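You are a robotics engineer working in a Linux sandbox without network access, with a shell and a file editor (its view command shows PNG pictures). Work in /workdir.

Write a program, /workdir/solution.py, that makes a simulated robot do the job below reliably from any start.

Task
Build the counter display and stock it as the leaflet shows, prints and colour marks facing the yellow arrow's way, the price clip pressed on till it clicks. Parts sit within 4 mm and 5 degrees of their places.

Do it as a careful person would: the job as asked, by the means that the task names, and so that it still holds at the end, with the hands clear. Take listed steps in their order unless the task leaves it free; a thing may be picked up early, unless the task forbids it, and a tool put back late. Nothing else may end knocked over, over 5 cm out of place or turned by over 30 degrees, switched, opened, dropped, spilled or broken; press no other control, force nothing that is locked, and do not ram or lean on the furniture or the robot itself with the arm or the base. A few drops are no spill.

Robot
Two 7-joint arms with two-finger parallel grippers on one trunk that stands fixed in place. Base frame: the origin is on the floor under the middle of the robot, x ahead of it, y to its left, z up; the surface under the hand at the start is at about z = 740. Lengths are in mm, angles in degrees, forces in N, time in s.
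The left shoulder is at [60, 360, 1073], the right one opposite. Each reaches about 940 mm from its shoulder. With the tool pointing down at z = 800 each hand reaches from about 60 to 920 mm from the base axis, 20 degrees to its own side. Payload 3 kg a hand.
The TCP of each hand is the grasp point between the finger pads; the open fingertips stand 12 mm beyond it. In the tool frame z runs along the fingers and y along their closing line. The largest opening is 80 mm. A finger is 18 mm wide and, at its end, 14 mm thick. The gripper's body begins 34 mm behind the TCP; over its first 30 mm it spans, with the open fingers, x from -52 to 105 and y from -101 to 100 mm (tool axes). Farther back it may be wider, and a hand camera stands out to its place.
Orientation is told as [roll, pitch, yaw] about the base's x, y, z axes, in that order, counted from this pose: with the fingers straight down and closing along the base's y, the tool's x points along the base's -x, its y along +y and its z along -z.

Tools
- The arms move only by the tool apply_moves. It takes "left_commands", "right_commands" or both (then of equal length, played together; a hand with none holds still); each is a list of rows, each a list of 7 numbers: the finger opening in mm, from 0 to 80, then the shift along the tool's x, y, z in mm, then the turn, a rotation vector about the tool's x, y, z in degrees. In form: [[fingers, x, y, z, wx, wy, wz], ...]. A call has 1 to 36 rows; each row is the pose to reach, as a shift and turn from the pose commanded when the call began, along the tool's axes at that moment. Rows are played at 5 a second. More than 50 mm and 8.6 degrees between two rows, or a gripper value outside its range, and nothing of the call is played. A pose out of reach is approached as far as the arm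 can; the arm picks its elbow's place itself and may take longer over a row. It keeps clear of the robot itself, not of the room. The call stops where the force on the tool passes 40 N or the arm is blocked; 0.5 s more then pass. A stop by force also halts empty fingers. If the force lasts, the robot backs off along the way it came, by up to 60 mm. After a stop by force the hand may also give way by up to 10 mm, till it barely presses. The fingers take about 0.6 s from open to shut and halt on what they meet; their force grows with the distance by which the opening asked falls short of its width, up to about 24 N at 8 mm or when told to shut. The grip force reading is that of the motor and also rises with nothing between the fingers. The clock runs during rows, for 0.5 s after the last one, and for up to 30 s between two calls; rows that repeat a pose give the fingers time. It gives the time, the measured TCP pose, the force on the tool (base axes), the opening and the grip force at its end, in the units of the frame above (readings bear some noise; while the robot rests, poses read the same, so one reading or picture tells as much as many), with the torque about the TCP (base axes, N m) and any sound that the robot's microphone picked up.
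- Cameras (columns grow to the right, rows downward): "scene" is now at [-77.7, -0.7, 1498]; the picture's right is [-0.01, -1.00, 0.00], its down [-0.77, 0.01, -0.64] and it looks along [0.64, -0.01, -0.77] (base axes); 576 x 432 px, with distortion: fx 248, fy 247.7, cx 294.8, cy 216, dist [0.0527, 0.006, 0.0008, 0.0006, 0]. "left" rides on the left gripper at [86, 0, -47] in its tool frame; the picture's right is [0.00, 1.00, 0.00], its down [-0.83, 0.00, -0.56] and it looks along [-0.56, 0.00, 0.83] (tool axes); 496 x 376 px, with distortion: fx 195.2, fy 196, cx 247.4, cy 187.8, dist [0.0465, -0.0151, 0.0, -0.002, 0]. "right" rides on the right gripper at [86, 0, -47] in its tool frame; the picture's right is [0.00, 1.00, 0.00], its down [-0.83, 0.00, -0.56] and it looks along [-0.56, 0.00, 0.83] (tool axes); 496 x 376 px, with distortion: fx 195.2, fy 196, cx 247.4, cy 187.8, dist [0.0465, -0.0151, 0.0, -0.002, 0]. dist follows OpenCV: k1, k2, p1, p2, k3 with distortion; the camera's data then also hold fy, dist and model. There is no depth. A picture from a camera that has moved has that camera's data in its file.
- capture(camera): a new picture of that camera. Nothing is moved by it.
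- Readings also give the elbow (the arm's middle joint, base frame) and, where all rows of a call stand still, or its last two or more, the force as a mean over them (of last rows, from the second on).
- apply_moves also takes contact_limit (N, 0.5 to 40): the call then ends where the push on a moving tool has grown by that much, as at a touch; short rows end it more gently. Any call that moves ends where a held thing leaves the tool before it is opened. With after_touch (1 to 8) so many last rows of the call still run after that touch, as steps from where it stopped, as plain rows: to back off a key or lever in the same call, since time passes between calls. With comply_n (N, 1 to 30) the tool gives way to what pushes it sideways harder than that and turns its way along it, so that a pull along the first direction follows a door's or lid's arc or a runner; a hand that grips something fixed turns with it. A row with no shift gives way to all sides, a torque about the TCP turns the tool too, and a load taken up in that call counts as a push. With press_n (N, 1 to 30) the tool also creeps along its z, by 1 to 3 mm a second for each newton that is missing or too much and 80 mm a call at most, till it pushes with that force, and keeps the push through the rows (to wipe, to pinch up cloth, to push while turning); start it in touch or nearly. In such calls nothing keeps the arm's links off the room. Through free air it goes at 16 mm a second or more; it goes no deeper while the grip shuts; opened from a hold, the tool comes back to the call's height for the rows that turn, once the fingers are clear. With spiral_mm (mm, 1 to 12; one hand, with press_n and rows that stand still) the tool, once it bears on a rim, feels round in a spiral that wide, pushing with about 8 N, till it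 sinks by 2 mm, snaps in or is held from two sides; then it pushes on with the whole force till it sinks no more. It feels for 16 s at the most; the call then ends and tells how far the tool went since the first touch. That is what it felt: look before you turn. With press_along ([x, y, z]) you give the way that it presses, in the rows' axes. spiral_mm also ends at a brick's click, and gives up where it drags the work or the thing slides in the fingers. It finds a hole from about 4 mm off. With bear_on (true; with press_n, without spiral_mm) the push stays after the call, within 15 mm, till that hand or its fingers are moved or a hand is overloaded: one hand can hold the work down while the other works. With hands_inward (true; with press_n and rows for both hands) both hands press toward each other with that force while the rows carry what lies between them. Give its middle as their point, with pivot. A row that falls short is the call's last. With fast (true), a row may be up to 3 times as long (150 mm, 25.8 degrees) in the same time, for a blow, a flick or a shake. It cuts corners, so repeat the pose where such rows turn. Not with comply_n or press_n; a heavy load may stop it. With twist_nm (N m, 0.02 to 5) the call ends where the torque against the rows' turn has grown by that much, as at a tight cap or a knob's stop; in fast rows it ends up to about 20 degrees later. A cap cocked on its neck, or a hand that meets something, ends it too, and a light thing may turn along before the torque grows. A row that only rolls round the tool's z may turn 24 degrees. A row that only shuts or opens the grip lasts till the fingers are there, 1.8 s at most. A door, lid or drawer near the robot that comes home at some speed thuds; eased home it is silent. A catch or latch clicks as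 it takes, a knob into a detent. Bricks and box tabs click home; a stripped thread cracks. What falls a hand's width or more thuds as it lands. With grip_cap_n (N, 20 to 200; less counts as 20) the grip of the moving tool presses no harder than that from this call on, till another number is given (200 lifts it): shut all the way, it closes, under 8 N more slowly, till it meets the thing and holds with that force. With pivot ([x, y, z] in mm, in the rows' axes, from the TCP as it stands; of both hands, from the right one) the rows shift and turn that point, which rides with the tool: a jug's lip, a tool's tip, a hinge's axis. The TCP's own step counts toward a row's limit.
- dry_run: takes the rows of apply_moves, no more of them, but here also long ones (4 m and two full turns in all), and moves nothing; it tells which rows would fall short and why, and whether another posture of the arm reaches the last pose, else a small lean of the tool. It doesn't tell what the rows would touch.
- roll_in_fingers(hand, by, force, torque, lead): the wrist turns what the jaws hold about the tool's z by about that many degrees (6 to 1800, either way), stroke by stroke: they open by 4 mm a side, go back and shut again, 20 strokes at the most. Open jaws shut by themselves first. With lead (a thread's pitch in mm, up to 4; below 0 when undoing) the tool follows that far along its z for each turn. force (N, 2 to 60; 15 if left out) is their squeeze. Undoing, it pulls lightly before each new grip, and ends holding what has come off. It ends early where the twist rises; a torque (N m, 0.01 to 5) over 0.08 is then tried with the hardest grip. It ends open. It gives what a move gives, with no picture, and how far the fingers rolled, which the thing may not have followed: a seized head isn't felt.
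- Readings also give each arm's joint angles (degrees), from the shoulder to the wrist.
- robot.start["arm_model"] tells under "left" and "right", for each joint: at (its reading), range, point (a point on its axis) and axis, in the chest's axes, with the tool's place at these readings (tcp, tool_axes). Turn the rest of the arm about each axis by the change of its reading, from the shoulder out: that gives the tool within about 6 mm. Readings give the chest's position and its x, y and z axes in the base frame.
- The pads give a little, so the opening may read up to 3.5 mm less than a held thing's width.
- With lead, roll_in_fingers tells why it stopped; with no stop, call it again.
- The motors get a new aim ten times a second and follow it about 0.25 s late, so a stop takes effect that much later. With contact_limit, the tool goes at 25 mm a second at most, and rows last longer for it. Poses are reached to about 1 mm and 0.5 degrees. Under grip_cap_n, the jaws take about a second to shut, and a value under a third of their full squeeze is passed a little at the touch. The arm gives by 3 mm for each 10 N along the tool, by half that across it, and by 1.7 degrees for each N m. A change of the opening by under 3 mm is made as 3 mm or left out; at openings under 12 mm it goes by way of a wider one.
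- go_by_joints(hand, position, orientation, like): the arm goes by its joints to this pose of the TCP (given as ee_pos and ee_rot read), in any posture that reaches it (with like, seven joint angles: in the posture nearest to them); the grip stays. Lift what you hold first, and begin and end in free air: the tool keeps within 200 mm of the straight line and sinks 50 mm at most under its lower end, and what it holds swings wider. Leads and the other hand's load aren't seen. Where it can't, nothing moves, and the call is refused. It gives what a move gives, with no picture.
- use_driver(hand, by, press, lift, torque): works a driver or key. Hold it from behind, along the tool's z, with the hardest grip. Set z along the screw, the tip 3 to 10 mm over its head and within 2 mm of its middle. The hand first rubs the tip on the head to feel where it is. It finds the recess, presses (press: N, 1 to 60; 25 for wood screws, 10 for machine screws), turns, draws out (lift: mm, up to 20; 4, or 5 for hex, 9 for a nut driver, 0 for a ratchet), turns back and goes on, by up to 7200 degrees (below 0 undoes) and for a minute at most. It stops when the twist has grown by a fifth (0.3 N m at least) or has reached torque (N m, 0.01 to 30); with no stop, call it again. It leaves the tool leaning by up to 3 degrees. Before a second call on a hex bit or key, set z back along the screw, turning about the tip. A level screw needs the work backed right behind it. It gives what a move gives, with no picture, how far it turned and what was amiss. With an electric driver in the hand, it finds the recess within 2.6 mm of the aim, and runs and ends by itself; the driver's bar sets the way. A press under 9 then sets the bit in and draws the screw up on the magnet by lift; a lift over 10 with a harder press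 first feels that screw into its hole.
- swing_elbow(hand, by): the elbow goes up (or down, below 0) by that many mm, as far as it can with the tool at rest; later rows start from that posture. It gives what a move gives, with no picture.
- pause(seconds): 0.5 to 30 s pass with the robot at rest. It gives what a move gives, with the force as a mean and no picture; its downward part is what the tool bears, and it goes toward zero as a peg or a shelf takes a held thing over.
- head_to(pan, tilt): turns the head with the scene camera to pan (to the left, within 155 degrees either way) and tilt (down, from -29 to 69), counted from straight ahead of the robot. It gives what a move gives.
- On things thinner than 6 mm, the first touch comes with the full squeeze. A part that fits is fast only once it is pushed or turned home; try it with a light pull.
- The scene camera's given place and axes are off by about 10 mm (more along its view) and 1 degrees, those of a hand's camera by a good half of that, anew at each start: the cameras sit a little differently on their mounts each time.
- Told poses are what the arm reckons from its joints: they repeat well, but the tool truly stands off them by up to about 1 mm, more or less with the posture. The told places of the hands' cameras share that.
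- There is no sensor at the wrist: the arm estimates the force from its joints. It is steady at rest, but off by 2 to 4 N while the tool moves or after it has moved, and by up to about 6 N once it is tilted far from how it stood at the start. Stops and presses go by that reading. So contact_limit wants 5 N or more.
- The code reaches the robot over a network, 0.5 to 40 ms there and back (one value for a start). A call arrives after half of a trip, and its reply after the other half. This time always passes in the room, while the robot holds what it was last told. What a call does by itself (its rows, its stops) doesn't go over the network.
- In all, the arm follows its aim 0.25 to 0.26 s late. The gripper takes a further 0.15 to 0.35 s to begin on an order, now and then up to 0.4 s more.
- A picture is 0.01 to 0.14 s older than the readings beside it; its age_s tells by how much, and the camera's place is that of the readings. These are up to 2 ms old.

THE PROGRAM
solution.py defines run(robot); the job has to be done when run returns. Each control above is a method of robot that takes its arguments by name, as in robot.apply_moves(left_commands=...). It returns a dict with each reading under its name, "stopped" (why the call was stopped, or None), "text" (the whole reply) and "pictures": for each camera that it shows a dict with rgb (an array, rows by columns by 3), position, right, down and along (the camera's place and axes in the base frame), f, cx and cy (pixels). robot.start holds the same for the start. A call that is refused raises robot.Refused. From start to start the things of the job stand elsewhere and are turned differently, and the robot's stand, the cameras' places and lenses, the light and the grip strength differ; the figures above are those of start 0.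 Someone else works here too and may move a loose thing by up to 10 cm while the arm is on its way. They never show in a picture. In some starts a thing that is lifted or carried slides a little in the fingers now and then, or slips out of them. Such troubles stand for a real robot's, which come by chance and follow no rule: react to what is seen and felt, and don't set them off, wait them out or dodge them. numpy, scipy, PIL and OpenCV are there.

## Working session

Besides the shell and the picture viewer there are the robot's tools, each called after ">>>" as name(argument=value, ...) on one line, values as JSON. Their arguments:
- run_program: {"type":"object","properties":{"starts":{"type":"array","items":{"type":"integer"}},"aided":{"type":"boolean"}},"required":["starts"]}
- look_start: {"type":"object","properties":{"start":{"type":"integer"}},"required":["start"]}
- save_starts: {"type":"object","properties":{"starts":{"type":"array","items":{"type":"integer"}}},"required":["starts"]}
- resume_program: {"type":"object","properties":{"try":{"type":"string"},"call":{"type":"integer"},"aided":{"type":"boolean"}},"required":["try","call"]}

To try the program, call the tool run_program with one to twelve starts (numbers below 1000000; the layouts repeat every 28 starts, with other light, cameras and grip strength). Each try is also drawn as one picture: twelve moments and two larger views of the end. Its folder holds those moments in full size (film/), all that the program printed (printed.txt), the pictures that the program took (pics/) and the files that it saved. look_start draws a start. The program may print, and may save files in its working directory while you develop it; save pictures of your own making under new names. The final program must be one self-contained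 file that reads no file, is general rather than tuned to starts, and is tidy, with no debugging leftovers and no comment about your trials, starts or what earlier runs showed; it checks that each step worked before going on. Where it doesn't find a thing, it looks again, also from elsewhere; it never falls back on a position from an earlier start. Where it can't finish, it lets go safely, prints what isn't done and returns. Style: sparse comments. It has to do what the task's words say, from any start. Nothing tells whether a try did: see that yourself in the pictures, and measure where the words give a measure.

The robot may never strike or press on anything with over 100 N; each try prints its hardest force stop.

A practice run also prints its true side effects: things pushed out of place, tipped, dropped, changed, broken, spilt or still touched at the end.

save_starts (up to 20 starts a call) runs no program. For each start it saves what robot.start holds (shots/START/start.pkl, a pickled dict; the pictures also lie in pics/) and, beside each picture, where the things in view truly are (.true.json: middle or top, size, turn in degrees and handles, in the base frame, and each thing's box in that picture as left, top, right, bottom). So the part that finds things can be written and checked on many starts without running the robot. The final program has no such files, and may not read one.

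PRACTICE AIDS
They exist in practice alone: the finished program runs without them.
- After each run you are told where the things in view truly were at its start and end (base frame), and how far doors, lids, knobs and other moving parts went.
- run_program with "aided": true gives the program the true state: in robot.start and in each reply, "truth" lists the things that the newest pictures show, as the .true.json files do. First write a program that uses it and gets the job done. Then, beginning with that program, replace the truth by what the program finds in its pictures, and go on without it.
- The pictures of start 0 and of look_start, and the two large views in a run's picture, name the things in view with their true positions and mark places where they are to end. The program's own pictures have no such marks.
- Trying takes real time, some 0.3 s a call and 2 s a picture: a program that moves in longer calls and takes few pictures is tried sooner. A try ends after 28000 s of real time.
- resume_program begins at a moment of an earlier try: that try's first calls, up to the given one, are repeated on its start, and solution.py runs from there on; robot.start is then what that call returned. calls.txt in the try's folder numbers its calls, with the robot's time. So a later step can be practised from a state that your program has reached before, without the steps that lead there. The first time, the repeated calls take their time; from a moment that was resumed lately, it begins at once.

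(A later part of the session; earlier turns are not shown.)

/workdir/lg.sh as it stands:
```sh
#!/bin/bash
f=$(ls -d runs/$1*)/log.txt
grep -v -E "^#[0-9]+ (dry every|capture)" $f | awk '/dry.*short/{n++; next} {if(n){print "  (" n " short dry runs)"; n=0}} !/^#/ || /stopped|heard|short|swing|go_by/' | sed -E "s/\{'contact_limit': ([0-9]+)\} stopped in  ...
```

```bash
cd /workdir && wc -l src/*.py && cat src/f_cell.py
```

```text
   264 src/a_geom.py
   160 src/b_models.py
   290 src/c_vision.py
   188 src/d_search.py
   125 src/e_arm.py
   295 src/f_cell.py
   500 src/g_survey.py
   331 src/h_plan.py
   348 src/i_hands.py
   288 src/j_job.py
    15 src/z_run.py
  2804 total


# ---------------------------------------------------------------- moving about

class Trouble(Exception):
    """A step can't go on as planned."""


class Moved(Exception):
    """A thing is not where it was thought to be."""

    def __init__(self, thing, how):
        super().__init__(f'the {thing.name} {how}')
        self.thing = thing


class Cell:
    """The robot, the things known to be around it, and ways of moving among them."""

    def __init__(self, robot):
        self.robot = robot
        self.left, self.right = self.arms = [Arm(name, robot.start) for name in ('left', 'right')]
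        self.things = []
        self.sounds = []
        self.table = ConvexHull(rectangle(200, 1000, -750, 750))
        edge = max(600, *(arm.pose[0, 3] for arm in self.arms)) - 410
        self.bench = Thing('bench', bench_shape(), frame(edge, -200, TABLE))

    def other(self, arm):
        return self.right if arm is self.left else self.left

    def note(self, reply):
        self.sounds += [line for line in reply['text'].split('\n') if line.startswith('heard')]
        for arm in self.arms:
            arm.read(reply)
        return reply['stopped']

    def rows(self, arm, poses):
        rows, last = [], np.zeros(3)
        for pose in poses:
            row = untwist(inv(arm.aim) @ pose)
            around = row[3:] * (1 - 360 / max(np.linalg.norm(row[3:]), 1e-6))
            last = min(row[3:], around, key=lambda turn: np.linalg.norm(turn - last))
            rows.append([float(v) for v in (arm.asked, *row[:3], *last)])
        return {f'{arm.name}_commands': rows}

    def move(self, arm, *poses, step=45.0, rest=1, bearing=False, **options):
        """Goes straight from pose to pose. Gives why it stopped, if it did."""
        way = []
        for start, end in zip([arm.aim, *poses], poses):
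            way += arm.steps([start, end], step, 8.0) + [end] * rest
        while way:
            count = sum(1 for _ in itertools.takewhile(lambda pose: apart(arm.aim, pose)[1] < 150, way[:36]))
            part, way = way[:count], way[count:]
            stopped = self.note(self.robot.apply_moves(**self.rows(arm, part), **options))
            shift, turn = apart(part[-1], arm.pose)
            if not stopped and not bearing and (shift > 4 or turn > 2.5):
                stopped = 'fell short'
            # The pose commanded is not told, so it is tracked, and in free air drawn toward the pose measured.
            if stopped:
                arm.aim, arm.moves = arm.pose, 0
            else:
                arm.moves += not bearing
                arm.aim = part[-1] if bearing else between(part[-1], arm.pose, max(0.2, 1 / arm.moves))
            if stopped and arm.held:
                self.note(self.robot.pause(seconds=0.5))
            self.check_grip()
            if stopped:
                return stopped
        return None

    def check_grip(self):
        for arm in self.arms:
            if arm.held and arm.opening < max(0.45 * arm.width, arm.width - 7):
                raise Moved(arm.release(), 'has left the fingers')

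    def fingers(self, arm, opening, **options):
        arm.asked = opening
        self.note(self.robot.apply_moves(**self.rows(arm, [arm.aim] * 2), **options))

    def in_reach(self, arm, poses):
        way = arm.steps([arm.aim, *poses], 2000, 70)
        try:
            return 'fall short' not in self.robot.dry_run(**self.rows(arm, way[:36]))['text']
        except self.robot.Refused:
            return False

    def obstacles(self, *without):
        return blocks_of([self.bench] + [t for t in self.things if t not in without])

    def around(self, arm, *without):
        """All that an arm has to keep clear of."""
        other = self.other(arm)
        things = [t for t in self.things if t not in (arm.held, other.held, *without)]
        return blocks_of([self.bench, *things, *self.body(other)])

    def body(self, arm):
        return [arm.hand(), arm.forearm(arm.joints)] + [arm.held] * bool(arm.held)

    def clearance(self, arm, poses, obstacles, opening=None, load=None, enough=-np.inf):
        """The least gap of a hand and its load, a (thing, grip), on the way through some poses."""
        least, skip = np.inf, 0
        for pose in [poses[0], *arm.steps(poses, 5.0, 2.0)]:
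            skip -= 1
            if skip < 0:
                moving = [arm.hand(pose, opening)] + ([load[0].at(pose @ load[1])] if load else [])
                gap = gap_between(blocks_of(moving), obstacles)
                least, skip = min(least, gap), int((gap - 12) / 8)
                if least < enough:
                    break
        return least

    def elbow_room(self, arm, joints):
        return gap_between(blocks_of([arm.forearm(joints)]), self.obstacles(arm.held))

    def routes(self, arm, start, goal, obstacles, opening=None, load=None):
        """Free ways between two poses: straight, or up, across and down, or else grown at random from both ends."""
        def free(need, *poses):
            return self.clearance(arm, poses, obstacles, opening, load, need) >= need

        def passable(*way):
            postures = (arm.posture(pose)[0] for pose in arm.steps([way[0], *way], 70, 35))
            return free(14, *way) and all(joints is not None and self.elbow_room(arm, joints) > 5 for joints in postures)

        def rises(end, need, lowest):
            ups = (arm.eased(at_height(end, height)) for height in np.arange(lowest, 1290, 18))
            return itertools.takewhile(lambda up: free(min(3, need), end, up), ups)

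        first, last = (self.clearance(arm, [end], obstacles, opening, load) - 0.6 for end in (start, goal))
        need = min(14, first, last)
        if (need > 7 or apart(start, goal)[0] < 25) and free(need, start, goal):
            yield [goal]
        lowest = max(start[2, 3], goal[2, 3]) + 5
        for up, over in zip(rises(start, first, lowest), rises(goal, last, lowest)):
            middle = arm.steps([up, over], np.linalg.norm((up - over)[:3, 3]) / 1.9 + 1, 400)[0]
            out = (middle[:3, 3] - arm.shoulder) * [1, 1, 0]
            for way in ([up, over], [up, shifted(middle, out * (480 / np.linalg.norm(out) - 1)), over]):
                if passable(*way):
                    yield [*way, goal]
        random = np.random.default_rng(0)
        trees = [[[end]] + [[end, up] for up in rises(end, need, end[2, 3] + 20)]
                 for end, need in ((start, first), (goal, last))]
        for side in (0, 1) * 120:
            way = trees[side][random.integers(len(trees[side]))]
            pose = tool(*random.normal(way[-1][:3, 3], (110, 110, 50)),
                        *random.normal(arm.angles(way[-1]) * [1, 0.6, 0.3], (35, 10, 0)))
            if pose[0, 3] > 280 and passable(way[-1], pose):
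                trees[side].append([*way, pose])
                mate = min(trees[1 - side], key=lambda other: np.dot(apart(other[-1], pose), (1, 2)))
                if passable(pose, mate[-1]):
                    yield [*way, pose, *mate[::-1]][::1 - 2 * side][1:]

    def go(self, arm, goal, **options):
        """Takes a hand, with what it holds, to a pose by a free way. Gives whether it got there."""
        load = arm.held and (arm.held, arm.grip)
        for way in itertools.islice(self.routes(arm, arm.aim, goal, self.around(arm), load=load), 4):
            if self.in_reach(arm, way):
                stopped = self.move(arm, *way, **options)
                if stopped and stopped != 'fell short':
                    raise Trouble(f'the {arm.name} hand was stopped on its way: {stopped}')
                return not stopped
        return False

    def travel(self, arm, goal, **options):
        """Goes to a pose; if need be the other hand gives way, the elbow rises, or the hand sets out from elsewhere."""
        self.make_room(arm, [goal])
        if self.go(arm, goal, **options):
            return
        afresh = self.work_free if arm.held else self.park
        for remedy, which in ((self.park, self.other(arm)), (self.raise_elbow, arm), (afresh, arm)):
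            remedy(which)
            if self.go(arm, goal, **options):
                return
        raise Trouble(f'there is no free way for the {arm.name} hand')

    def work_free(self, arm):
        """Takes a hand that is hemmed in or wedged up and outward, by whatever small moves it can make."""
        other, load = self.other(arm), arm.held and (arm.held, arm.grip)
        around = self.obstacles(arm.held, other.held), blocks_of(self.body(other))
        random = np.random.default_rng(0)

        def gaps(*poses):
            return np.minimum([self.clearance(arm, poses, obstacles, load=load) for obstacles in around], 25)

        def worth(pose):
            return 2 * gaps(pose).sum() + min(pose[2, 3], 1190) + 0.4 * pose[1, 3] * arm.side

        for _ in range(20):
            here, needs = arm.aim, np.minimum(gaps(arm.aim) - 1, 10)
            log('  WORK FREE',arm.name,here[:3,3],arm.angles(here),gaps(here),arm.joints)
            if here[2, 3] > 1150 and needs.min() == 10:
                return
            poses = [tool(*random.normal(here[:3, 3], 30), *random.normal(arm.angles(here) * [1, 0.9, 0.9], (15, 8, 3)))
                     for _ in range(80)]
            step = next((pose for pose in sorted(poses, key=worth, reverse=True)
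                         if (gaps(here, pose) > needs).all() and self.in_reach(arm, [pose])), None)
            if step is None:
                return
            self.move(arm, step, rest=0, contact_limit=10)

    def swing_out(self, arm):
        """Takes a hand with its load up and round to its own side."""
        about = frame(*arm.shoulder[:2])
        turn = frame(yaw=35 * arm.side - heading(arm.aim[:3, 3] - arm.shoulder))
        self.travel(arm, arm.eased(about @ turn @ inv(about) @ at_height(arm.aim, 1100)))

    def raise_elbow(self, arm):
        try:
            self.note(self.robot.swing_elbow(hand=arm.name, by=200))
        except self.robot.Refused:
            pass

    def gap_to_other(self, arm, poses):
        """How near a hand, its load and its forearm come to the other arm in these poses."""
        mine = [arm.hand(pose, 80) for pose in poses] + [arm.held.at(pose @ arm.grip) for pose in poses if arm.held]
        mine += [arm.forearm(joints) for joints, _ in map(arm.posture, poses) if joints is not None]
        return gap_between(blocks_of(mine), blocks_of(self.body(self.other(arm))))

    def make_room(self, arm, poses):
        if self.gap_to_other(arm, poses) < 18:
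            self.park(self.other(arm))

    def park(self, arm, first=True):
        """Takes an empty hand out of the way, if need be after the other, and straightens its arm's posture."""
        goal = tool(430, 570 * arm.side, 1140)
        if arm.held:
            return
        if apart(arm.aim, goal)[0] > 10 and not self.go(arm, goal):
            if first:
                self.park(self.other(arm), False)
            if not (first and self.go(arm, goal)):
                self.work_free(arm)
                self.go(arm, goal)
        clear = not self.other(arm).held or self.gap_to_other(arm, [arm.aim, goal]) > 35
        if clear and arm.pose[2, 3] > 1100 and (arm.wound > 35 or apart(arm.aim, goal)[0] > 10):
            try:
                self.note(self.robot.go_by_joints(hand=arm.name, position=goal[:3, 3].tolist(), orientation=[0, 0, 0],
                                                  like=arm.posture(goal)[0].tolist()))
                arm.aim, arm.moves = arm.pose, 0
            except self.robot.Refused:
                pass

    def picture(self, arm):
        picture = self.robot.capture(camera=arm.name)['pictures'][arm.name]
        other = self.other(arm)
        arm.settle(camera_pose(picture) @ inv(arm.camera))
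        return View(picture, arm.name, arm.mount, [arm.hand(), other.hand(), other.forearm(other.joints)], self.table)

    def viewpoints(self, arm, points, distance, azimuth=None, dip=55, either=False, extra=(), keep_off=()):
        """Free hand poses that show these points, the best first. Extra things count as being there."""
        target = (points.min(0) + points.max(0)) / 2
        extra = list(extra)
        there = [t for t in self.things if t.name not in [e.name for e in extra]] + extra
        obstacles = blocks_of([self.bench, *there, *keep_off])
        options = []
        for turn, down, far in itertools.product(range(0, 360, 15), (20, 30, 42, 55, 68, 80), (1.0, 1.2, 1.45, 1.75, 2.1)):
            off = 0 if azimuth is None else abs(wrap(turn - azimuth))
            off = min(off, 180 - off) if either else off
            options.append(((off / 45) ** 2 + ((down - dip) / 30) ** 2 + 2.5 * (far - 1), turn, down, far))
        found = []
        for cost, turn, down, far in sorted(options):
            if len(found) > 5 and cost > found[2][0]:
                break
            pose = watching(target, distance * far, turn, down)
            joints, strain = arm.posture(pose)
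            hand = arm.hand(pose, 80)
            if strain > 2 or gap_between(blocks_of([hand, arm.forearm(joints)]), obstacles) < 22:
                continue
            eye = apply(pose, CAMERA)
            span = np.linalg.norm(points - eye, axis=1)
            rays = (points - eye) / span[:, None]
            local = rays @ frame(0, 0, 0, turn, down)[:3, :3]
            shown = (abs(local[:, 1:]) < local[:, :1] * [1.15, 0.87]).all(1)
            shown &= cast(eye, rays, [*there, hand])[0] > span - 5
            found.append((cost + strain + 7 * (1 - shown.mean()) + apart(arm.aim, pose)[1] / 400, pose))
            found.sort(key=lambda option: option[0])
        return [pose for _, pose in found]

    def aim_at(self, arm, points, distance, **wishes):
        """Takes a hand to a good place for a picture of these points."""
        if arm.wound > 70:
            self.park(arm)
        for pose in self.viewpoints(arm, np.asarray(points), distance, **wishes)[:4]:
            try:
                self.travel(arm, pose, rest=2)
            except Trouble:
                continue
            if arm.asked < 80:
                self.fingers(arm, 80)
            return
        raise Trouble(f'the {arm.name} hand finds no place to look from')

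    def look(self, arm, points, distance, **wishes):
        self.aim_at(arm, points, distance, **wishes)
        return self.picture(arm)
```

```bash
cd /workdir && ./lg.sh 065_start262 230 | sed -n '/== step 3/,/== step 4/p' | head -80
```

```text
== step 3 brace call 179
 plan header left 16.5 (40.0 0.0 86.0 | 0.0 15.0 0.0) of 104
 recheck header 0.42 [-2.5 0.1 -0. 0.1 0. 0.2]
 plan brace left 9.6 (75.0 0.0 48.0 | 180.0 8.0 0.0) of 3
 recheck brace 0.42 [ 0. -0.3 -0. 0.2 0. -0.1]
 held still 0.27 0.01 0.27 slid 0.29 0.10 0.30 [ 2.6 0.3 15.8 1.1 0.1 0.6]
#212 apply l t381 n13 [506.3, 60.8, 987.6] [90.5, 9.8, -3.0] w 3.4 F [-2.5, 0.4, 2.0] stopped in row 11 (left hand): the force on the tool passed its limit at 40 N (the reading
 TROUBLE the left hand was stopped on its way: stopped in row 11 (left hand): the force on the tool passed its limit at 40 N (the readings are from after the stop); the commanded pose is now the measured one
 still there base 0.41 0.44
 held still 0.31 0.09 0.23 slid 0.43 0.34 0.33 [-1.7 -0. 14.7 1.1 20.7 0.9]
 REGRIP brace (770.0 160.0 740.0 | 180.0 0.0 0.0) [-1.7 -0. 15.1 1.1 20.8 0.9]
#228 apply l t415 n18 [625.4, 125.0, 925.3] [29.8, -4.1, -0.8] w 3.4 F [-3.3, 2.4, 2.7] stopped in row 13 (left hand): the force on the tool passed its limit at 40 N (the reading
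 TROUBLE the left hand was stopped on its way: stopped in row 13 (left hand): the force on the tool passed its limit at 40 N (the readings are from after the stop); the commanded pose is now the measured one
 held still 0.44 0.41 0.03 slid 0.75 0.58 0.38 [-1.4 -1.1 -0.9 1.9 18.9 1.1]
 REGRIP brace (690.0 440.0 740.0 | 90.0 0.0 0.0) [ 1.8 -1.6 14. 2.9 39.6 2.1]
 held still 1.10 0.54 0.61 slid 1.14 0.61 0.63 [ 2.9 0.1 0.1 -2.3 -0.6 -0.1]
 sight brace [ 2.9 0. 0. -2.4 -0.6 -0.1] brace 0.62/178
#238 apply l t437 n13 [691.2, 518.4, 796.1] [-89.0, -31.4, 0.4] w 3.4 F [-1.9, 1.4, -0.6] cl6 STOP row 13
 set down brace left -6.4
 held still 0.60 0.17 0.43 slid 0.67 0.20 0.56 [ 2. 0.4 7.8 -1.3 -0.2 0.2]
 held still 0.96 0.48 0.49 slid 0.97 0.52 0.53 [ 7.3 -0.2 0.6 0.4 -0. 0.1]
 sight brace [ 7.4 -0.2 0.7 0.5 -0.1 0.2] brace 0.52/123 rack 0.67/1028
 REHOVER
 held still 0.67 0.18 0.49 slid 0.78 0.21 0.64 [ 3.9 0.1 1.6 -0.4 0.3 -0.1]
 held still 0.98 0.52 0.46 slid 1.16 0.55 0.68 [ 4.5 0.1 0.3 -0.5 0.1 -0.1]
 sight brace [ 4.5 0.1 0.4 -0.5 0.1 -0.1] brace 0.68/121 rack 0.69/1061
 REHOVER
 held still 0.82 0.20 0.63 slid 0.82 0.21 0.68 [-0.1 0.1 1.9 0.1 -0.7 0. ]
 held still 1.23 0.53 0.70 slid 1.18 0.53 0.70 [0.1 0. 0.3 0. 0. 0. ]
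 sight brace [-0. 0. 0.3 0. 0.1 0. ] brace 0.69/119 rack 0.66/955
#276 apply l t492 n11 [432.7, 426.9, 796.5] [-169.9, 8.0, 0.3] w 3.6 F [-2.8, 0.9, 0.9] cl8 STOP row 11
 lowered brace left 0.1
 held still 1.13 0.55 0.58 slid 1.10 0.55 0.60 [-0. 0. 0. 0. 0.1 -0. ]
 sight brace [ 0.2 -0. -0.1 -0. -0.2 -0. ] brace 0.51/148 rack 0.58/1001
 sits brace [0.9 0. 0.3 0.1 0.1 0. ]
#287 go_by l t509 n0 [429.8, 569.9, 1140.2] [0.0, 0.1, 0.0] w 21.6 F [-2.5, 0.5, 0.1] {'hand': 'left'} 
 still there base 0.46 0.36
 plan rack left 9.4 (50.0 52.5 15.0 | -90.0 -15.0 0.0) of 6
 cross 0.48
 recheck rack 0.57 [-0.2 0.1 0. 0. 0. -0.1]
 search rack []
 plan header left 10.3 (40.0 0.0 86.0 | 0.0 15.0 0.0) of 96
 recheck header 0.42 [ 3.5 0.6 0. 0.6 -0. -0.2]
 held still 0.96 0.32 0.65 slid 0.94 0.32 0.69 [2.2 0.1 2.9 0.1 0.5 0.1]
 (8 short dry runs)
#333 swing r t607 n0 [431.7, -569.8, 1140.4] [0.1, 0.0, 0.1] w 80.0 F [-1.0, 0.3, -0.4] {'hand': 'right', 'by': 200} 
 (8 short dry runs)
 held still 0.90 0.33 0.57 slid 0.96 0.34 0.69 [ 7.1 0.1 1.7 -0.1 0. 0. ]
 sight header [7.2 0.1 2. 0. 0.1 0. ] header 0.70/344 rack 0.67/641
 held still 1.03 0.35 0.68 slid 0.99 0.35 0.69 [ 0.5 -0. -0.4 0. -0.1 0. ]
 sight header [ 0.4 -0. 0.1 0.2 -0. 0. ] header 0.70/353 rack 0.67/643
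 lowered header left 0.1
 held still 1.01 0.36 0.65 slid 0.96 0.37 0.65 [ 0.3 0. -0.5 -0.1 -0.2 -0. ]
 sight header [-0.1 -0.1 -0.2 -0. -0.1 -0.5] header 0.53/280 rack 0.61/731
 sits header [0.9 0.9 0.1 0. 0. 0.3]
 plan brace left 7.6 (-75.0 0.0 42.0 | 0.0 15.0 0.0) of 3
 recheck brace 0.32 [ 0.1 -1. -0. 0.2 -0. 0.2]
 held still 0.86 0.39 0.47 slid 0.82 0.37 0.51 [-2.1 0.1 3.1 -0.1 -0.4 -0.2]
 held still 1.17 0.51 0.66 slid 1.13 0.52 0.67 [ 0.3 0.1 0.7 -0. -0.4 0. ]
 sight brace [ 0.3 0.1 0.5 -0.1 -0.3 0. ] brace 0.67/201 base 0.45/606 near wi 0.55/535 far win 0.50/102
 cross 0.42
 lowered brace left -0.5
 held still 1.24 0.68 0.57 slid 1.19 0.68 0.57 [-0.1 0.1 -0.5 0.1 0. 0. ]
 sight brace [-0. 0.1 -0.4 0.1 -0. 0. ] brace 0.57/158 base 0.46/495 near wi 0.56/290 far win 0.45/124
 cross 0.42
 sits brace [0.4 0.9 0.2 0.1 0.3 0.1]
 placed brace 0.49/110
 sits brace [0.6 1.1 0.6 0.2 0.2 0.1]
== step 4 lip balm tier call 386
```

```bash
cd /workdir && cat src/i_hands.py
```

```text
# ---------------------------------------------------------------- picking up and putting in

Seat = collections.namedtuple('Seat', 'goal depth hosts play hook aside', defaults=(0, 0))
Home = collections.namedtuple('Home', 'pose host arm grasp')
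HOVER = 20.0
LIGHT_GRIP, FULL_GRIP = 20, 200
FIRMLY = (0.5, 0.3, 0.5, 0.4, 0.5, 0.4)
RETRIES = ((0, 0), (0, 0), (0, 1.1), (0, -1.1), (1.1, 0), (-1.1, 0), (0, 2.1), (0, -2.1), (1.3, 1.3), (-1.3, -1.3),
           (1.3, -1.3), (-1.3, 1.3), (0, 3.1), (0, -3.1))


class Handler(Planner):
    """Picks things up and sets them down, looking before and after."""

    home = None

    def nearby(self, thing, views):
        """What shares a holder with a thing and stands close to it, as far as these views show it."""
        return [t for t in self.things if t is not thing and thing.host and thing.host in (t, t.host)
                and np.linalg.norm(t.middle - thing.middle) < t.shape.radius + thing.shape.radius + 30
                and any(view.inside(view.project(t.corners)).mean() > 0.3 for view in views)]

    def recheck(self, thing, views):
        """Brings a thing's pose up to date; it has to be about where it was."""
        if not thing.host and gap_between(blocks_of([thing]), blocks_of([self.base]), 120) < 100:
            self.check_base(views)
        before = thing.pose
        evidence = [Evidence(view, [t for t in self.things if t is not thing]) for view in views]
        things = [thing, *self.nearby(thing, views)]
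        support, _ = fit(views, things, self.freedoms(things), self.things, (6, 3))[thing]
        log('  recheck',thing.name,'%.2f'%support,untwist(inv(before)@thing.pose))
        reviewed, thing.reviewed = thing.reviewed, False
        if reviewed and support < 0.25:
            thing.pose = before
            return
        if not (thing.host or thing.askew or reviewed):
            stay, found = self.rate(thing, thing.pose, evidence, False), self.search(thing, evidence, (thing.middle, 130))
            if found.merit > 1.3 * stay.merit + 50 and np.linalg.norm(thing.at(found.pose).middle - thing.middle) > 4:
                thing.pose, support = found.pose, 0
        if support < 0.25 or apart(before, thing.pose)[0] > 9:
            raise Moved(thing, 'is not where it was')

    def lower(self, arm, pose, slow, limit, up=UP):
        """Goes down to a pose, gently within some spans of height above it. Gives the height left."""
        heights, height = [], (arm.aim - pose)[:3, 3] @ up
        while height > 0:
            gentle = any(low < height < high + 3 for low, high in slow)
            height = max(0, height - (1.2 if gentle else 4.5))
            heights.append(height)
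        self.move(arm, *(shifted(pose, h * up) for h in heights), rest=0, bearing=True, contact_limit=limit)
        return (arm.pose - pose)[:3, 3] @ up

    def approach(self, thing, arm, grasp, pick):
        """Brings the open fingers just over a thing, by a last look at it. Gives the pose of the grasp."""
        spin = inv(thing.pose) @ pick
        pose = pick @ grasp.pose
        over = shifted(pose, 50 * way_up(pose))
        self.make_room(arm, [pose, over])
        self.fingers(arm, grasp.opening, grip_cap_n=FULL_GRIP)
        self.travel(arm, over, rest=2)
        self.recheck(thing, [self.picture(arm)])
        thing.pose = thing.pose @ spin
        pose = thing.pose @ grasp.pose
        self.move(arm, shifted(pose, 27 * way_up(pose)), rest=0)
        return pose

    def grip(self, thing, arm, grasp, pick):
        pose = self.approach(thing, arm, grasp, pick)
        up, host = way_up(pose), thing.host
        if grasp.touch:
            left = self.lower(arm, shifted(pose, -3.5 * up), [(0, 14)], 5, up) - 3.5
            self.move(arm, shifted(pose, max(left + 1, -1) * up), bearing=True)
        else:
            left = self.lower(arm, pose, [(10, 24)], 8, up)
        if left > 2.5 or (grasp.width and not self.close_on(thing, arm, grasp)):
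            arm.misses.append(pose)
            self.move(arm, shifted(pose, 50 * up))
            raise Moved(thing, 'could not be reached by the fingers' if left > 2.5 else 'was not between the fingers')
        self.home = Home(thing.pose, host, arm, grasp)

    def close_on(self, thing, arm, grasp):
        """Shuts the fingers, and opens them again if they don't meet the width expected."""
        self.fingers(arm, 0)
        if abs(arm.opening - grasp.width + 0.5) > min(4.5, 1 + grasp.width / 4):
            self.fingers(arm, grasp.opening)
            return False
        # The jaws centre and square what they hold, and squash what is hollow.
        slip = untwist(inv(arm.pose) @ thing.pose @ grasp.pose) * [1, 0, 1, 0, 1, 0]
        arm.held, arm.grip, arm.width = thing, twist(slip) @ inv(grasp.pose), arm.opening
        if thing.hollow and abs(grasp.pose[:3, 1] @ (thing.shape.high - thing.shape.low)) < grasp.width + 1:
            squash = np.clip(1 - (arm.opening + 0.6) / grasp.width, 0, 0.05)
            thing.shape = joined((thing.usual, np.diag([*(1 - squash * abs(grasp.pose[:3, 1])), 1])))
        thing.host, thing.askew = None, False
        arm.settle(arm.pose)
        return True

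    def lift(self, arm):
        self.move(arm, raised(arm.aim, 14), step=4, rest=0, contact_limit=20)

    def let_go(self, arm, opening):
        if arm.held:
            arm.release()
            self.fingers(arm, opening)
        self.move(arm, raised(arm.aim, 22), step=12, rest=0, contact_limit=12)
        self.move(arm, raised(arm.aim, 28), rest=2)

    def watch(self, arm, final):
        """Brings the other hand's camera to where it sees the foot of the held thing from the side, if it can."""
        thing = arm.held
        low, high = thing.shape.low, thing.shape.high
        points = grid_of(thing.pose, *np.c_[low, (low + high) / 2, high][:2], [low[2] - 10, low[2] + 15])
        keep_off = [arm.hand(final, 80), arm.hand(raised(final, 70), 80), thing.at(final @ arm.grip)]
        try:
            self.aim_at(self.other(arm), points, 180 + 0.25 * thing.shape.radius, azimuth=heading(arm.pose[:, 1]),
                        dip=36, either=True, extra=self.body(arm), keep_off=keep_off)
            return [self.other(arm)]
        except Trouble:
            log('  no watcher')
            return []

    def fit_held(self, arm, views):
        """Fits the held thing from several guesses of how it has slid; it has slid only if that fits plainly better."""
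        thing = arm.held
        others = [t for t in self.things if t is not thing]
        evidence = [Evidence(view, others) for view in views]
        area = sum(e.gain(thing)[1] for e in evidence) + 200

        def rate(pose, sigma, radii, tries):
            trial = thing.at(pose)
            support, _ = fit(views, [trial], [Free([trial], sigma, arm.pose)], others, radii, tries)[trial]
            gained, covered = sum(e.gain(trial) for e in evidence)
            shift, tilt = apart(thing.pose, trial.pose)
            doubt = 0.003 * np.hypot(shift, tilt) + min(tilt, 4.5) * 1.2 / thing.shape.radius + 0.05 * (tries > 0)
            merit = support * min(1, 0.6 + 0.5 * covered / area) + gained / area - doubt
            return Find(merit, gained / area, support, trial.pose)

        finds = [rate(thing.pose, FIRMLY, (3, 2.5), 0)]
        near = [(0, down, 0) for down in range(-4, 21, 4)] + [(3, 0, 0), (-3, 0, 0), (0, 2, 4), (0, 2, -4)]
        for slides in (near, itertools.product((0, 5, -5), (-10, 0, 5, 10, 16), (0, 8, -8, 18, -18))):
            finds += [rate(raised(arm.pose @ twist([aside, 0, 0, 0, turn, 0]) @ arm.grip, -down),
                           (2, 0.4, 2, 0.6, 2.5, 0.6), (10, 4, 2.5), 100) for aside, down, turn in slides]
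            best = max(finds, key=lambda find: find.merit)
            if best.support > 0.4:
                break
        log('  held still %.2f %.2f %.2f slid %.2f %.2f %.2f'%(*finds[0][:3],*max(finds[1:],key=lambda f:f[0])[:3]),untwist(inv(arm.pose)@max(finds[1:],key=lambda f:f[0])[3]@inv(thing.pose)@arm.pose))
        if best.support > 0.2:
            thing.pose = best.pose

    def sight(self, arm, hosts, views):
        """Finds how a thing lies in the fingers and how its hosts stand. Gives the most that any has shifted."""
        thing = arm.held
        before = {t: t.corners for t in (thing, *hosts)}
        log_before=thing.pose
        wobbles = [Free([view], [1, 1, 1, 0.15, 0.15, 0.15]) for view in views if view.camera != arm.name]
        if hosts:
            fit(views, hosts, [*self.freedoms(hosts), *wobbles], self.things, (9, 4))
        self.fit_held(arm, views)
        held = Free([thing], FIRMLY, arm.pose)
        r=fit(views, [thing, *hosts], [held, *self.freedoms(hosts), *wobbles], self.things, (3, 2.5), 0)
        arm.grip = inv(arm.pose) @ thing.pose
        log('  sight',thing.name,untwist(inv(arm.pose)@thing.pose@inv(log_before)@arm.pose),' '.join('%s %.2f/%d'%(t.name[:7],*q) for t,q in r.items()))
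        if self.base in hosts:
            self.check_base(views)
        return max(np.linalg.norm(t.corners - corners, axis=1).max() for t, corners in before.items())

    def press_home(self, arm):
        """Pushes harder and harder till there is a click, which may also come as the push eases."""
        start = arm.aim
        while not self.clicked() and arm.force[2] < 28 and arm.aim[2, 3] > start[2, 3] - 17:
            self.move(arm, raised(arm.aim, -2), bearing=True)
        while not self.clicked() and arm.aim[2, 3] < start[2, 3] + 3:
            self.move(arm, raised(arm.aim, 2), bearing=True)
        return self.clicked()

    def clicked(self):
        return any('snap' in sound or 'click' in sound for sound in self.sounds)

    def descend(self, arm, seat, hand):
        """Lowers a held thing into its seat. One with a hook first lays its long leg against what it hangs on."""
        if seat.hook:
            self.move(arm, hand(seat.depth + 9, -2.5), rest=0)
            if self.lower(arm, hand(seat.hook, -2.5), [(0, 9)], 8) > 2.5:
                return False
            self.move(arm, hand(seat.hook, 0.5), step=1, bearing=True)
        else:
            self.move(arm, hand(seat.depth + 9), rest=0)
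        self.sounds.clear()
        left = self.lower(arm, hand(-2, 0.5 if seat.hook else 0), [(seat.depth - 3, seat.depth + 3), (0, 3)], 8) - 2
        log('  lowered',arm.held.name,'left %.1f'%left)
        if arm.held is self.clip:
            return self.clicked() or (left < 5 and self.press_home(arm))
        return left < 5

    def sits(self, thing, seat, slack=1.0):
        """Whether a thing is in its seat, as far as it is known."""
        off = abs(untwist(inv(seat.goal()) @ thing.pose))
        if thing.round:
            off[3:] = np.degrees(np.arccos(min(1, thing.pose[2, 2]))), 0, 0
        log('  sits',thing.name,off)
        return np.linalg.norm(off[:3]) < 3.8 * slack and off[3:].max() < (7 if thing in self.wings else 4.5) * slack

    def turned(self, arm, grasp):
        """Whether a card has turned far in the fingers."""
        return arm.held.card and apart(arm.held.pose @ grasp.pose, arm.pose)[1] > 11

    def free_place(self, arm, *hands):
        """Where on the table a held thing can stand, with room for the hand in these poses on it."""
        thing, obstacles = arm.held, self.obstacles(arm.held)
        spots = itertools.islice(self.free_spots(thing), 12)
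        places = [spot @ frame(0, 0, -thing.shape.low[2], yaw) for spot in spots for yaw in range(0, 360, 45)]
        costs = [sum(self.access(arm, place @ hand, arm.width + 8, obstacles) for hand in hands) for place in places]
        if min(costs, default=np.inf) == np.inf:
            raise Trouble(f'there is no room to set the {thing.name} down')
        return places[np.argmin(costs)]

    def regrip(self, arm, grasp):
        """Stands a card on the table and grips it anew."""
        thing = arm.held
        arm.grip = inv(arm.pose) @ thing.pose
        place = self.free_place(arm, grasp.pose, inv(arm.grip))
        log('  REGRIP',thing.name,pstr(place),untwist(arm.grip@grasp.pose))
        self.stand(arm, place)
        self.fingers(arm, grasp.width + 6)
        self.move(arm, place @ grasp.pose, step=4, contact_limit=10)
        self.fingers(arm, 0)
        arm.grip = inv(arm.pose) @ place
        self.lift(arm)

    def look_at_card(self, arm, grasp, goal):
        """Sees, high above its goal, whether a card hangs as it should, and puts that right."""
        for _ in range(3):
            self.travel(arm, arm.eased(at_height(goal @ grasp.pose, 1090)), rest=2)
            self.fit_held(arm, [self.picture(arm)])
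            if not self.turned(arm, grasp):
                return
            self.regrip(arm, grasp)
        raise Trouble(f'the {arm.held.name} keeps turning in the fingers')

    def insert(self, arm, grasp, seat, spin):
        thing = arm.held
        hosts = [t for t in seat.hosts if t in self.things]
        size = (thing.shape.high - thing.shape.low)[:2]
        lengthwise = frame(yaw=90 * size.argmax())
        along = across = end = 0
        as_taken = arm.grip

        def hand(lift, back=0):
            # A long part that was held up at one end is tried again with only that end moved.
            nudge = frame(along, across / (1 + abs(end)), 0, end * np.degrees(across / size.max()))
            return raised(seat.goal() @ lengthwise @ nudge @ inv(lengthwise) @ frame(0, back) @ spin, lift) @ inv(arm.grip)

        def hover():
            if thing.card:
                self.look_at_card(arm, grasp, seat.goal())
            self.make_room(arm, [hand(0), hand(seat.depth + HOVER)])
            self.travel(arm, hand(seat.depth + HOVER, seat.aside), rest=2)
            return self.watch(arm, hand(0)) + [arm]

        watchers = hover()
        for number, (along, across) in enumerate(RETRIES):
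            if number % 3 == 2 and thing.goods:
                arm.grip = as_taken
                arm.settle(arm.pose)
            for _ in range(3):
                shift = self.sight(arm, hosts, [self.picture(a) for a in watchers])
                rise = (thing.pose @ lengthwise)[2, 0] * size.max()
                if number and abs(rise) > 6:
                    end = np.sign(rise)
                if shift < 3:
                    break
                if self.turned(arm, grasp) or self.gap_to_other(arm, [hand(0), hand(seat.depth + HOVER)]) < 6:
                    log('  REHOVER')
                    watchers = hover()
                else:
                    self.move(arm, hand(seat.depth + HOVER), step=20, rest=2)
            if self.descend(arm, seat, hand):
                self.move(arm, raised(arm.pose, 0.3), rest=1, bearing=True)
                if thing is not self.clip:
                    self.sight(arm, hosts, [self.picture(a) for a in watchers])
                if thing is self.clip or self.sits(thing, seat, 2.1 if thing.goods else 1.4):
                    goal, play = seat.goal() @ spin, np.multiply(seat.play, [2, 2, 0, 1, 1, 1])
                    off = np.clip(untwist(inv(goal) @ thing.pose), -play, play)
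                    self.put(thing, goal @ twist(off), seat.hosts[0], seat.play)
                    self.let_go(arm, grasp.opening)
                    return
            self.move(arm, raised(arm.aim, 4), step=2, rest=0, bearing=True)
            self.move(arm, at_height(arm.aim, hand(seat.depth + HOVER)[2, 3]), step=12, rest=2)
        raise Trouble(f'the {thing.name} does not go in')

    def stand(self, arm, place):
        """Lowers a held thing to a place, till it is borne."""
        thing = arm.held
        self.make_room(arm, [place @ inv(arm.grip)])
        self.travel(arm, raised(place, 25) @ inv(arm.grip), rest=2)
        self.sight(arm, [], [self.picture(arm)])
        self.move(arm, raised(place, 12) @ inv(arm.grip), rest=0)
        left = self.lower(arm, raised(place, -9) @ inv(arm.grip), [(0, 12)], 6) - 9
        log('  set down',thing.name,'left %.1f'%left)
        if left < -8.3:
            raise Trouble(f'nothing bears the {thing.name}')

    def set_down(self, arm, opening, place):
        self.stand(arm, place)
        self.put(arm.held, place)
        self.let_go(arm, opening)

    def set_in_rack(self, arm, grasp, place):
        place = inv(self.rack.pose) @ place
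        self.insert(arm, grasp, Seat(lambda: self.rack.pose @ place, 15, [self.rack], IN_RACK[arm.held.name]), frame())

    def put_back(self):
        """Sets what is held where it came from or, if it has changed hands, on a free spot."""
        for arm in self.arms:
            if arm.held and arm.held.card and self.home.host is self.rack:
                self.set_in_rack(arm, self.home.grasp, self.home.pose)
            elif arm.held:
                place = self.home.pose if arm is self.home.arm else self.free_place(arm, inv(arm.grip))
                self.set_down(arm, min(80, arm.width + 14), place)

    def hand_over(self, giver, opening, taker, grasp, meeting):
        """One hand holds a thing in the air, and the other takes it by another grasp."""
        thing = giver.held
        self.travel(giver, meeting @ inv(giver.grip), rest=2)
        # Two full grips at once can crush a carton.
        squeeze = LIGHT_GRIP if thing.hollow else FULL_GRIP
        self.fingers(giver, 0, grip_cap_n=squeeze)
        self.fingers(taker, grasp.opening, grip_cap_n=squeeze)
        for _ in range(3):
            self.travel(taker, thing.pose @ grasp.pose @ frame(0, 0, -40), rest=2)
            view = self.picture(taker)
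            self.sight(giver, [], [view, self.picture(giver)])
            view.pose, seen = view.told @ taker.mount, thing.at(thing.pose)
            r=fit([view], [seen], [Free([seen], [1.2, 1.2, 1.2, 0.3, 0.3, 0.3])], radii=(5, 2.5))
            log('  taker sees',untwist(inv(thing.pose)@seen.pose),r[seen])
            pose = seen.pose @ grasp.pose
            self.move(taker, pose @ frame(0, 0, -25), rest=0)
            if not self.move(taker, pose, step=4, contact_limit=6):
                thing.pose = seen.pose
                if self.close_on(thing, taker, grasp):
                    giver.release()
                    self.fingers(giver, opening)
                    self.fingers(taker, 0, grip_cap_n=FULL_GRIP)
                    self.move(giver, giver.aim @ frame(0, 0, -50), step=12, rest=0)
                    return
            self.move(taker, pose @ frame(0, 0, -40), step=12)
        raise Trouble(f'the {thing.name} does not pass from hand to hand')
```

```bash
cd /workdir && cat src/j_job.py src/z_run.py; cat lg.sh
```

```text
# ---------------------------------------------------------------- the job

MOST_GOES = 14
MOST_TROUBLES = 5


class Job(Handler):
    rack_eased = False

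    def spanning(self, y, entry, rest):
        """The pose of a part that joins the wings: it meets them at one height and comes to rest at another."""
        left, right = sorted((apply(wing.pose, [0, y, entry]) for wing in self.wings),
                             key=lambda point: point @ self.base.pose[:3, 0])
        return frame(*(left + right)[:2] / 2, TABLE + FLOOR + rest, heading(right - left))

    def steps(self):
        """The parts in the leaflet's order, each with its seat."""
        base, wings, card = self.base, self.wings, (1, 0.7, 1, 1.5, 0.4, 0.3)
        yield self.clip, Seat(lambda: base.pose @ frame(0, -108.6, 39), 21, [base], (2, 0.4, 1, 1, 1, 0.3), 15.5)
        for wing, side in zip(wings, (-1, 1)):
            yield wing, Seat(lambda s=side: base.pose @ frame(s * SIDE, 11.9, FLOOR), 32, [base],
                             (0.6, 0.8, 0.7, 0.3, 1.5, 0.3))
        yield self.brace, Seat(lambda: self.spanning(82.5, 89, 40), 49, [base, *wings], card, aside=5)
        for kind, (y, z) in STEPS.items():
            yield self.part[f'{kind} tier'], Seat(lambda y=y, z=z: self.spanning(y, z + 26, z), 26, [base, *wings],
                                                  (1.5, 1, 0.7, 0.3, 0.3, 0.4), aside=-8 * (kind == 'cream'))
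        for kind, (colour, x) in itertools.product(('cream', 'serum', 'lip balm'), POCKETS.items()):
            tier = self.part[f'{kind} tier']
            yield self.part[f'{colour} {kind}'], Seat(lambda t=tier, x=x: t.pose @ frame(x, 0, 6), 20, [base, *self.tiers],
                                                      (0.8, 0.8, 1.5, 2, 2, 2))
        yield self.header, Seat(lambda: self.spanning(63.5, 200, 147), 53, [base, *wings, *self.tiers], card)
        yield self.part['topper'], Seat(lambda: self.header.pose @ frame(75, 0, 99), 26, [base, self.header],
                                        (1.5, 0.7, 1.5, 2, 2, 1.5), 21.5)

    def ways(self, thing, goal):
        """Ways to take a thing to its goal, each with one plan for every hand that holds it."""
        ways = [(plan,) for plan in self.plans(thing, goal) if plan.cost < 15]
        upright = thing.pose[2, 2] > 0.99 and not thing.askew
        return ways if ways or upright else self.relays(thing, goal)

    def slide(self, thing, plans):
        """Moves the rack, or a card along its slot, by gripping or by pushing it."""
        obstacles = self.obstacles(thing)
        plans = [plan for plan in sorted(plans, key=lambda plan: plan.cost) if self.clearance(
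            plan.arm, [plan.pick @ plan.grasp.pose, plan.place @ plan.grasp.pose], obstacles, plan.grasp.opening) > 2]
        plan = self.choose(thing, plans, 0)
        if not plan:
            return False
        arm, host = plan.arm, thing.host
        by = (plan.place - plan.pick)[:3, 3] @ self.rack.pose[:3, :3] * [1, 1, 0]
        self.make_room(arm, [plan.place @ plan.grasp.pose])
        self.grip(thing, arm, plan.grasp, plan.pick)
        by, start = self.rack.pose[:3, :3] @ by, arm.aim
        things = {t: t.pose for t in self.with_contents(thing)}
        slack = 0 if arm.held else PUSH_GAP * by / np.linalg.norm(by)
        lift = 2 if host and arm.held else 0
        end = shifted(start, by + slack)
        self.move(arm, raised(start, lift), raised(end, lift), end, step=5, rest=0, bearing=True, contact_limit=18)
        gone = (arm.pose - start)[:3, 3] * [1, 1, 0] - slack
        self.move(arm, shifted(arm.aim, -0.5 * slack), bearing=True)
        self.let_go(arm, plan.grasp.opening)
        thing.host = host
        for t, pose in things.items():
            t.pose = shifted(pose, gone)
        return True

    def rerack(self, thing, plans):
        """Lifts a card out of the rack and sets it in again."""
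        plan = self.choose(thing, sorted(plans, key=lambda plan: plan.cost))
        if not plan:
            return False
        self.grip(thing, plan.arm, plan.grasp, plan.pick)
        self.lift(plan.arm)
        self.set_in_rack(plan.arm, plan.grasp, plan.place)
        return True

    def cost_of(self, thing, goal):
        return min((way[0].cost for way in self.ways(thing, goal)), default=np.inf)

    def slide_header(self, thing, goal):
        """The header stands in the hand's way in the rack; it can slide along its slot."""
        header, start = self.header, self.header.pose
        if header not in self.things or header.host is not self.rack or thing is header:
            return False
        now, before, plans = apply(inv(self.rack.pose), start[:3, 3])[0], self.cost_of(thing, goal), []
        # Once it has left one of the rack's combs, it would catch on that one and drag the rack.
        slides = abs(now) < 76
        for x in (-100, 100, -88, -80, 80, -74):
            header.pose = end = self.rack.pose @ frame(x)
            clear = header.corners[:, 0].min() > self.left.shoulder[0] + 100
            after = self.cost_of(thing, goal) if clear and abs(x - now) > 15 else np.inf
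            header.pose = start
            if after < before - 1:
                grasps = grasps_of('header') + pushing_grasps(np.sign(x - now)) * int(slides)
                plans += [plan._replace(cost=plan.cost + after) for plan in self.plans(header, end, grasps)]
        return self.slide(header, plans) if slides else self.rerack(header, plans)

    def ease_rack(self, thing, goal):
        """The display stands in the hand's way at the rack; the rack can give a little."""
        rack, start, plans = self.rack, thing.pose, []
        if thing.host is not rack or self.rack_eased:
            return False
        before = self.cost_of(thing, goal)
        for far, way in itertools.product((25, 38), (90, 60, 120, 30, 150)):
            by = far * (rack.pose @ frame(yaw=way))[:3, 0]
            thing.pose = shifted(start, by)
            after = self.cost_of(thing, goal)
            thing.pose = start
            if after < before - 1:
                plans += [plan._replace(cost=plan.cost + after + far / 10)
                          for plan in self.plans(rack, shifted(rack.pose, by))]
        self.rack_eased = self.slide(rack, plans)
        return self.rack_eased

    def draw_out(self, thing, goal):
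        """Draws a thing that lies flat with the fingertips to where there is room to grip it."""
        flat = abs(thing.pose[2, :2]).max() > 0.95 and not thing.round and not thing.host
        plan = flat and self.choose(thing, self.drags(thing, goal), 0)
        if not plan:
            return False
        arm = plan.arm
        self.make_room(arm, [plan.place @ plan.grasp.pose])
        pose = self.approach(thing, arm, plan.grasp, plan.pick)
        if abs(self.lower(arm, raised(pose, -7), [(0, 12)], 5) - 7) < 3:
            pressed = raised(arm.pose, -1.3)
            self.move(arm, pressed, bearing=True)
            self.move(arm, shifted(pressed, (plan.place - plan.pick)[:3, 3]), step=4, bearing=True, contact_limit=25)
            thing.pose = shifted(thing.pose, (arm.pose - pressed)[:3, 3] * [1, 1, 0])
        self.move(arm, raised(arm.aim, 50), step=12)
        thing.sure = False
        return True

    def move_aside(self, thing, goal):
        """Sets a thing down where it can be gripped as its goal needs."""
        if not thing.goods and thing not in self.tiers:
            return False
        stops = (spot @ frame(yaw=yaw) for spot in self.free_spots(thing) for yaw in range(0, 360, 45))
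        if thing in self.tiers:
            on_tray = (self.tray.pose @ frame(0, y, 0, yaw) for y in (66, 90, 120) for yaw in (0, 180))
            others = self.obstacles(thing)
            stops = itertools.chain((stop for stop in on_tray
                                     if gap_between(blocks_of([thing.at(raised(stop, 4))]), others) > 3), stops)
        return self.carry(thing, self.by_way_of(thing, goal, stops))

    def carry(self, thing, plans):
        plan = self.choose(thing, plans)
        if not plan:
            return False
        self.grip(thing, plan.arm, plan.grasp, plan.pick)
        self.lift(plan.arm)
        self.set_down(plan.arm, plan.grasp.opening, plan.place)
        return True

    def lay_out(self, thing, _):
        """Takes a fallen thing out into the open."""
        if thing.host or thing.pose[2, 2] > 0.99 or not self.carry(thing, self.lay_outs(thing)):
            return False
        thing.sure, thing.askew = False, not thing.resting(thing.pose)
        return True

    def look_again(self, thing, _):
        if thing.host or thing.examined:
            return False
        self.examine(thing)
        return True

    def clear_around(self, thing, _):
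        """Sets aside the nearest of the loose things that stand around a thing."""
        gaps = {t: gap_between(blocks_of([t]), blocks_of([thing]), 200) for t in self.things
                if t is not thing and not t.host and (t.goods or t in self.tiers)}
        for other in sorted((t for t in gaps if gaps[t] < 100), key=gaps.get):
            spots = (spot for spot in self.free_spots(other)
                     if np.linalg.norm(spot[:3, 3] - thing.middle) > 90 + thing.shape.radius + other.shape.radius)
            plans = [plan for spot in itertools.islice(spots, 8)
                     for plan in self.plans(other, spot @ frame(yaw=heading(other.pose[:, 0])))]
            if self.carry(other, sorted(plans, key=lambda plan: plan.cost)):
                return True
        return False

    def ease(self, thing, goal, uses):
        """Does something to make a thing easier to take. What has been done again and again comes last."""
        remedies = (self.move_aside, self.draw_out, self.slide_header, self.ease_rack, self.look_again, self.lay_out,
                    self.clear_around)
        for remedy in sorted(remedies, key=lambda remedy: uses[remedy] // 4):
            if remedy(thing, goal):
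                uses[remedy] += 1
                return
        raise Trouble(f'there is no way to take the {thing.name}')

    def fetch(self, thing, seat, uses):
        """Gets a thing into the hand that can put it in. Gives that hand's grasp and the thing's spin, or None."""
        if thing not in self.things:
            self.look_for(thing)
        elif not thing.host and not thing.sure:
            self.examine(thing)
        goal = seat.goal()
        ways = self.ways(thing, goal)
        direct = all(len(way) == 1 for way in ways)
        first = self.choose(thing, [way[0] for way in ways], seat.depth + HOVER if direct else 2)
        if not first:
            self.ease(thing, goal, uses)
            return None
        last = next(way[-1] for way in ways if way[0] is first)
        self.grip(thing, first.arm, first.grasp, first.pick)
        self.lift(first.arm)
        if last is not first:
            self.hand_over(first.arm, first.grasp.opening, last.arm, last.grasp, first.place)
        return last.arm, last.grasp, inv(goal) @ last.place

    def in_place(self, thing, seat, views):
        """Whether these views show a thing in its seat."""
        things = [thing, *(host for host in seat.hosts if host in self.things)]
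        support, count = fit(views, things, self.freedoms(things), self.things, (6, 3))[thing]
        log('  placed',thing.name,'%.2f/%d'%(support,count))
        return (support > 0.2 or count < 15) and self.sits(thing, seat, 1.2)

    def install(self, thing, seat):
        """Gets a thing into its seat. After a setback, what is in doubt is looked for before the next go."""
        hold = doubted = None
        troubles, uses, self.base.reviewed = 0, collections.Counter(), False
        for _ in range(MOST_GOES):
            try:
                if hold:
                    self.swing_out(hold[0])
                else:
                    self.put_back()
                if doubted:
                    before = doubted.pose
                    self.look_for(doubted)
                    doubted.reviewed |= before is not None and apart(before, doubted.pose)[0] < 5
                    doubted = None
                hold = hold or self.fetch(thing, seat, uses)
                if hold:
                    arm, grasp, spin = hold
                    self.insert(arm, grasp, seat, spin)
                    if (self.in_place(thing, seat, [self.picture(arm)]) or thing is self.clip
                            or self.in_place(thing, seat, self.review(thing))):
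                        return
                    raise Moved(thing, 'is not in its place')
            except Moved as moved:
                log('  MOVED',moved)
                print(f'Looking again, as {moved}.')
                doubted = moved.thing
            except Trouble as trouble:
                log('  TROUBLE',trouble)
                troubles += 1
                if troubles == MOST_TROUBLES:
                    raise
                print(f'Trying again, as {trouble}.')
                doubted = doubted or (self.base if hold and hold[0].held else thing)
                # A grasp that keeps failing is given up for another.
                if hold and troubles % 2 == 0 and (self.home.host is self.rack if thing.card else not seat.hook):
                    arm, grasp, spin = hold
                    arm.misses += [seat.goal() @ spin @ grasp.pose] * 2
                    hold = None
            hold = hold if hold and hold[0].held else None
        raise Trouble(f'the {thing.name} does not get to its place')

    def inspect(self):
        """Looks at the display from the front. Gives the parts that are not in their places."""
        points = grid_of(self.base.pose, (-120, 0, 120), (-110, 70), (40, 250))
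        views = []
        for arm in self.arms:
            self.park(self.other(arm))
            views.append(self.look(arm, points, 290, azimuth=heading(self.base.pose[:, 1]) - 35 * arm.side, dip=42))
        parts = self.with_contents(self.base)
        supports = fit(views, parts, self.freedoms(parts), self.things, (5, 3))
        log('  inspect',' '.join('%s %.2f/%d'%(t.name[:8],*r) for t,r in supports.items()))
        return [thing for thing, seat in self.steps()
                if (supports[thing][0] < 0.15 and supports[thing][1] > 30) or not self.sits(thing, seat, 1.2)]

    def stand_down(self):
        """Puts down whatever is held and takes both hands away."""
        try:
            self.put_back()
        except (Trouble, Moved) as trouble:
            print(f'Not put back, as {trouble}.')
        for arm in self.arms:
            if arm.held:
                self.lower(arm, at_height(arm.aim, TABLE + 10), [], 6)
                self.let_go(arm, min(80, arm.width + 14))
        for arm in self.arms:
            try:
                self.park(arm)
            except Trouble as trouble:
                print(f'Not clear, as {trouble}.')


def run(robot):
    job = Job(robot)
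    left = [thing for thing, _ in job.steps()]
    try:
        job.survey()
        for thing, seat in job.steps():
            job.install(thing, seat)
            left.remove(thing)
        left = job.inspect()
    except (Trouble, Moved, robot.Refused) as trouble:
        print(f'Stopped: {trouble}.')
    job.stand_down()
    print(f'Not in place: {", ".join(thing.name for thing in left)}.' if left else 'The display is built and stocked.')
#!/bin/bash
f=$(ls -d runs/$1*)/log.txt
grep -v -E "^#[0-9]+ (dry every|capture)" $f | awk '/dry.*short/{n++; next} {if(n){print "  (" n " short dry runs)"; n=0}} !/^#/ || /stopped|heard|short|swing|go_by/' | sed -E "s/\{'contact_limit': ([0-9]+)\} stopped in (row [0-9]+).*/cl\1 STOP \2/; s/array//g; s/  +/ /g" | cut -c1-${2:-190}
```

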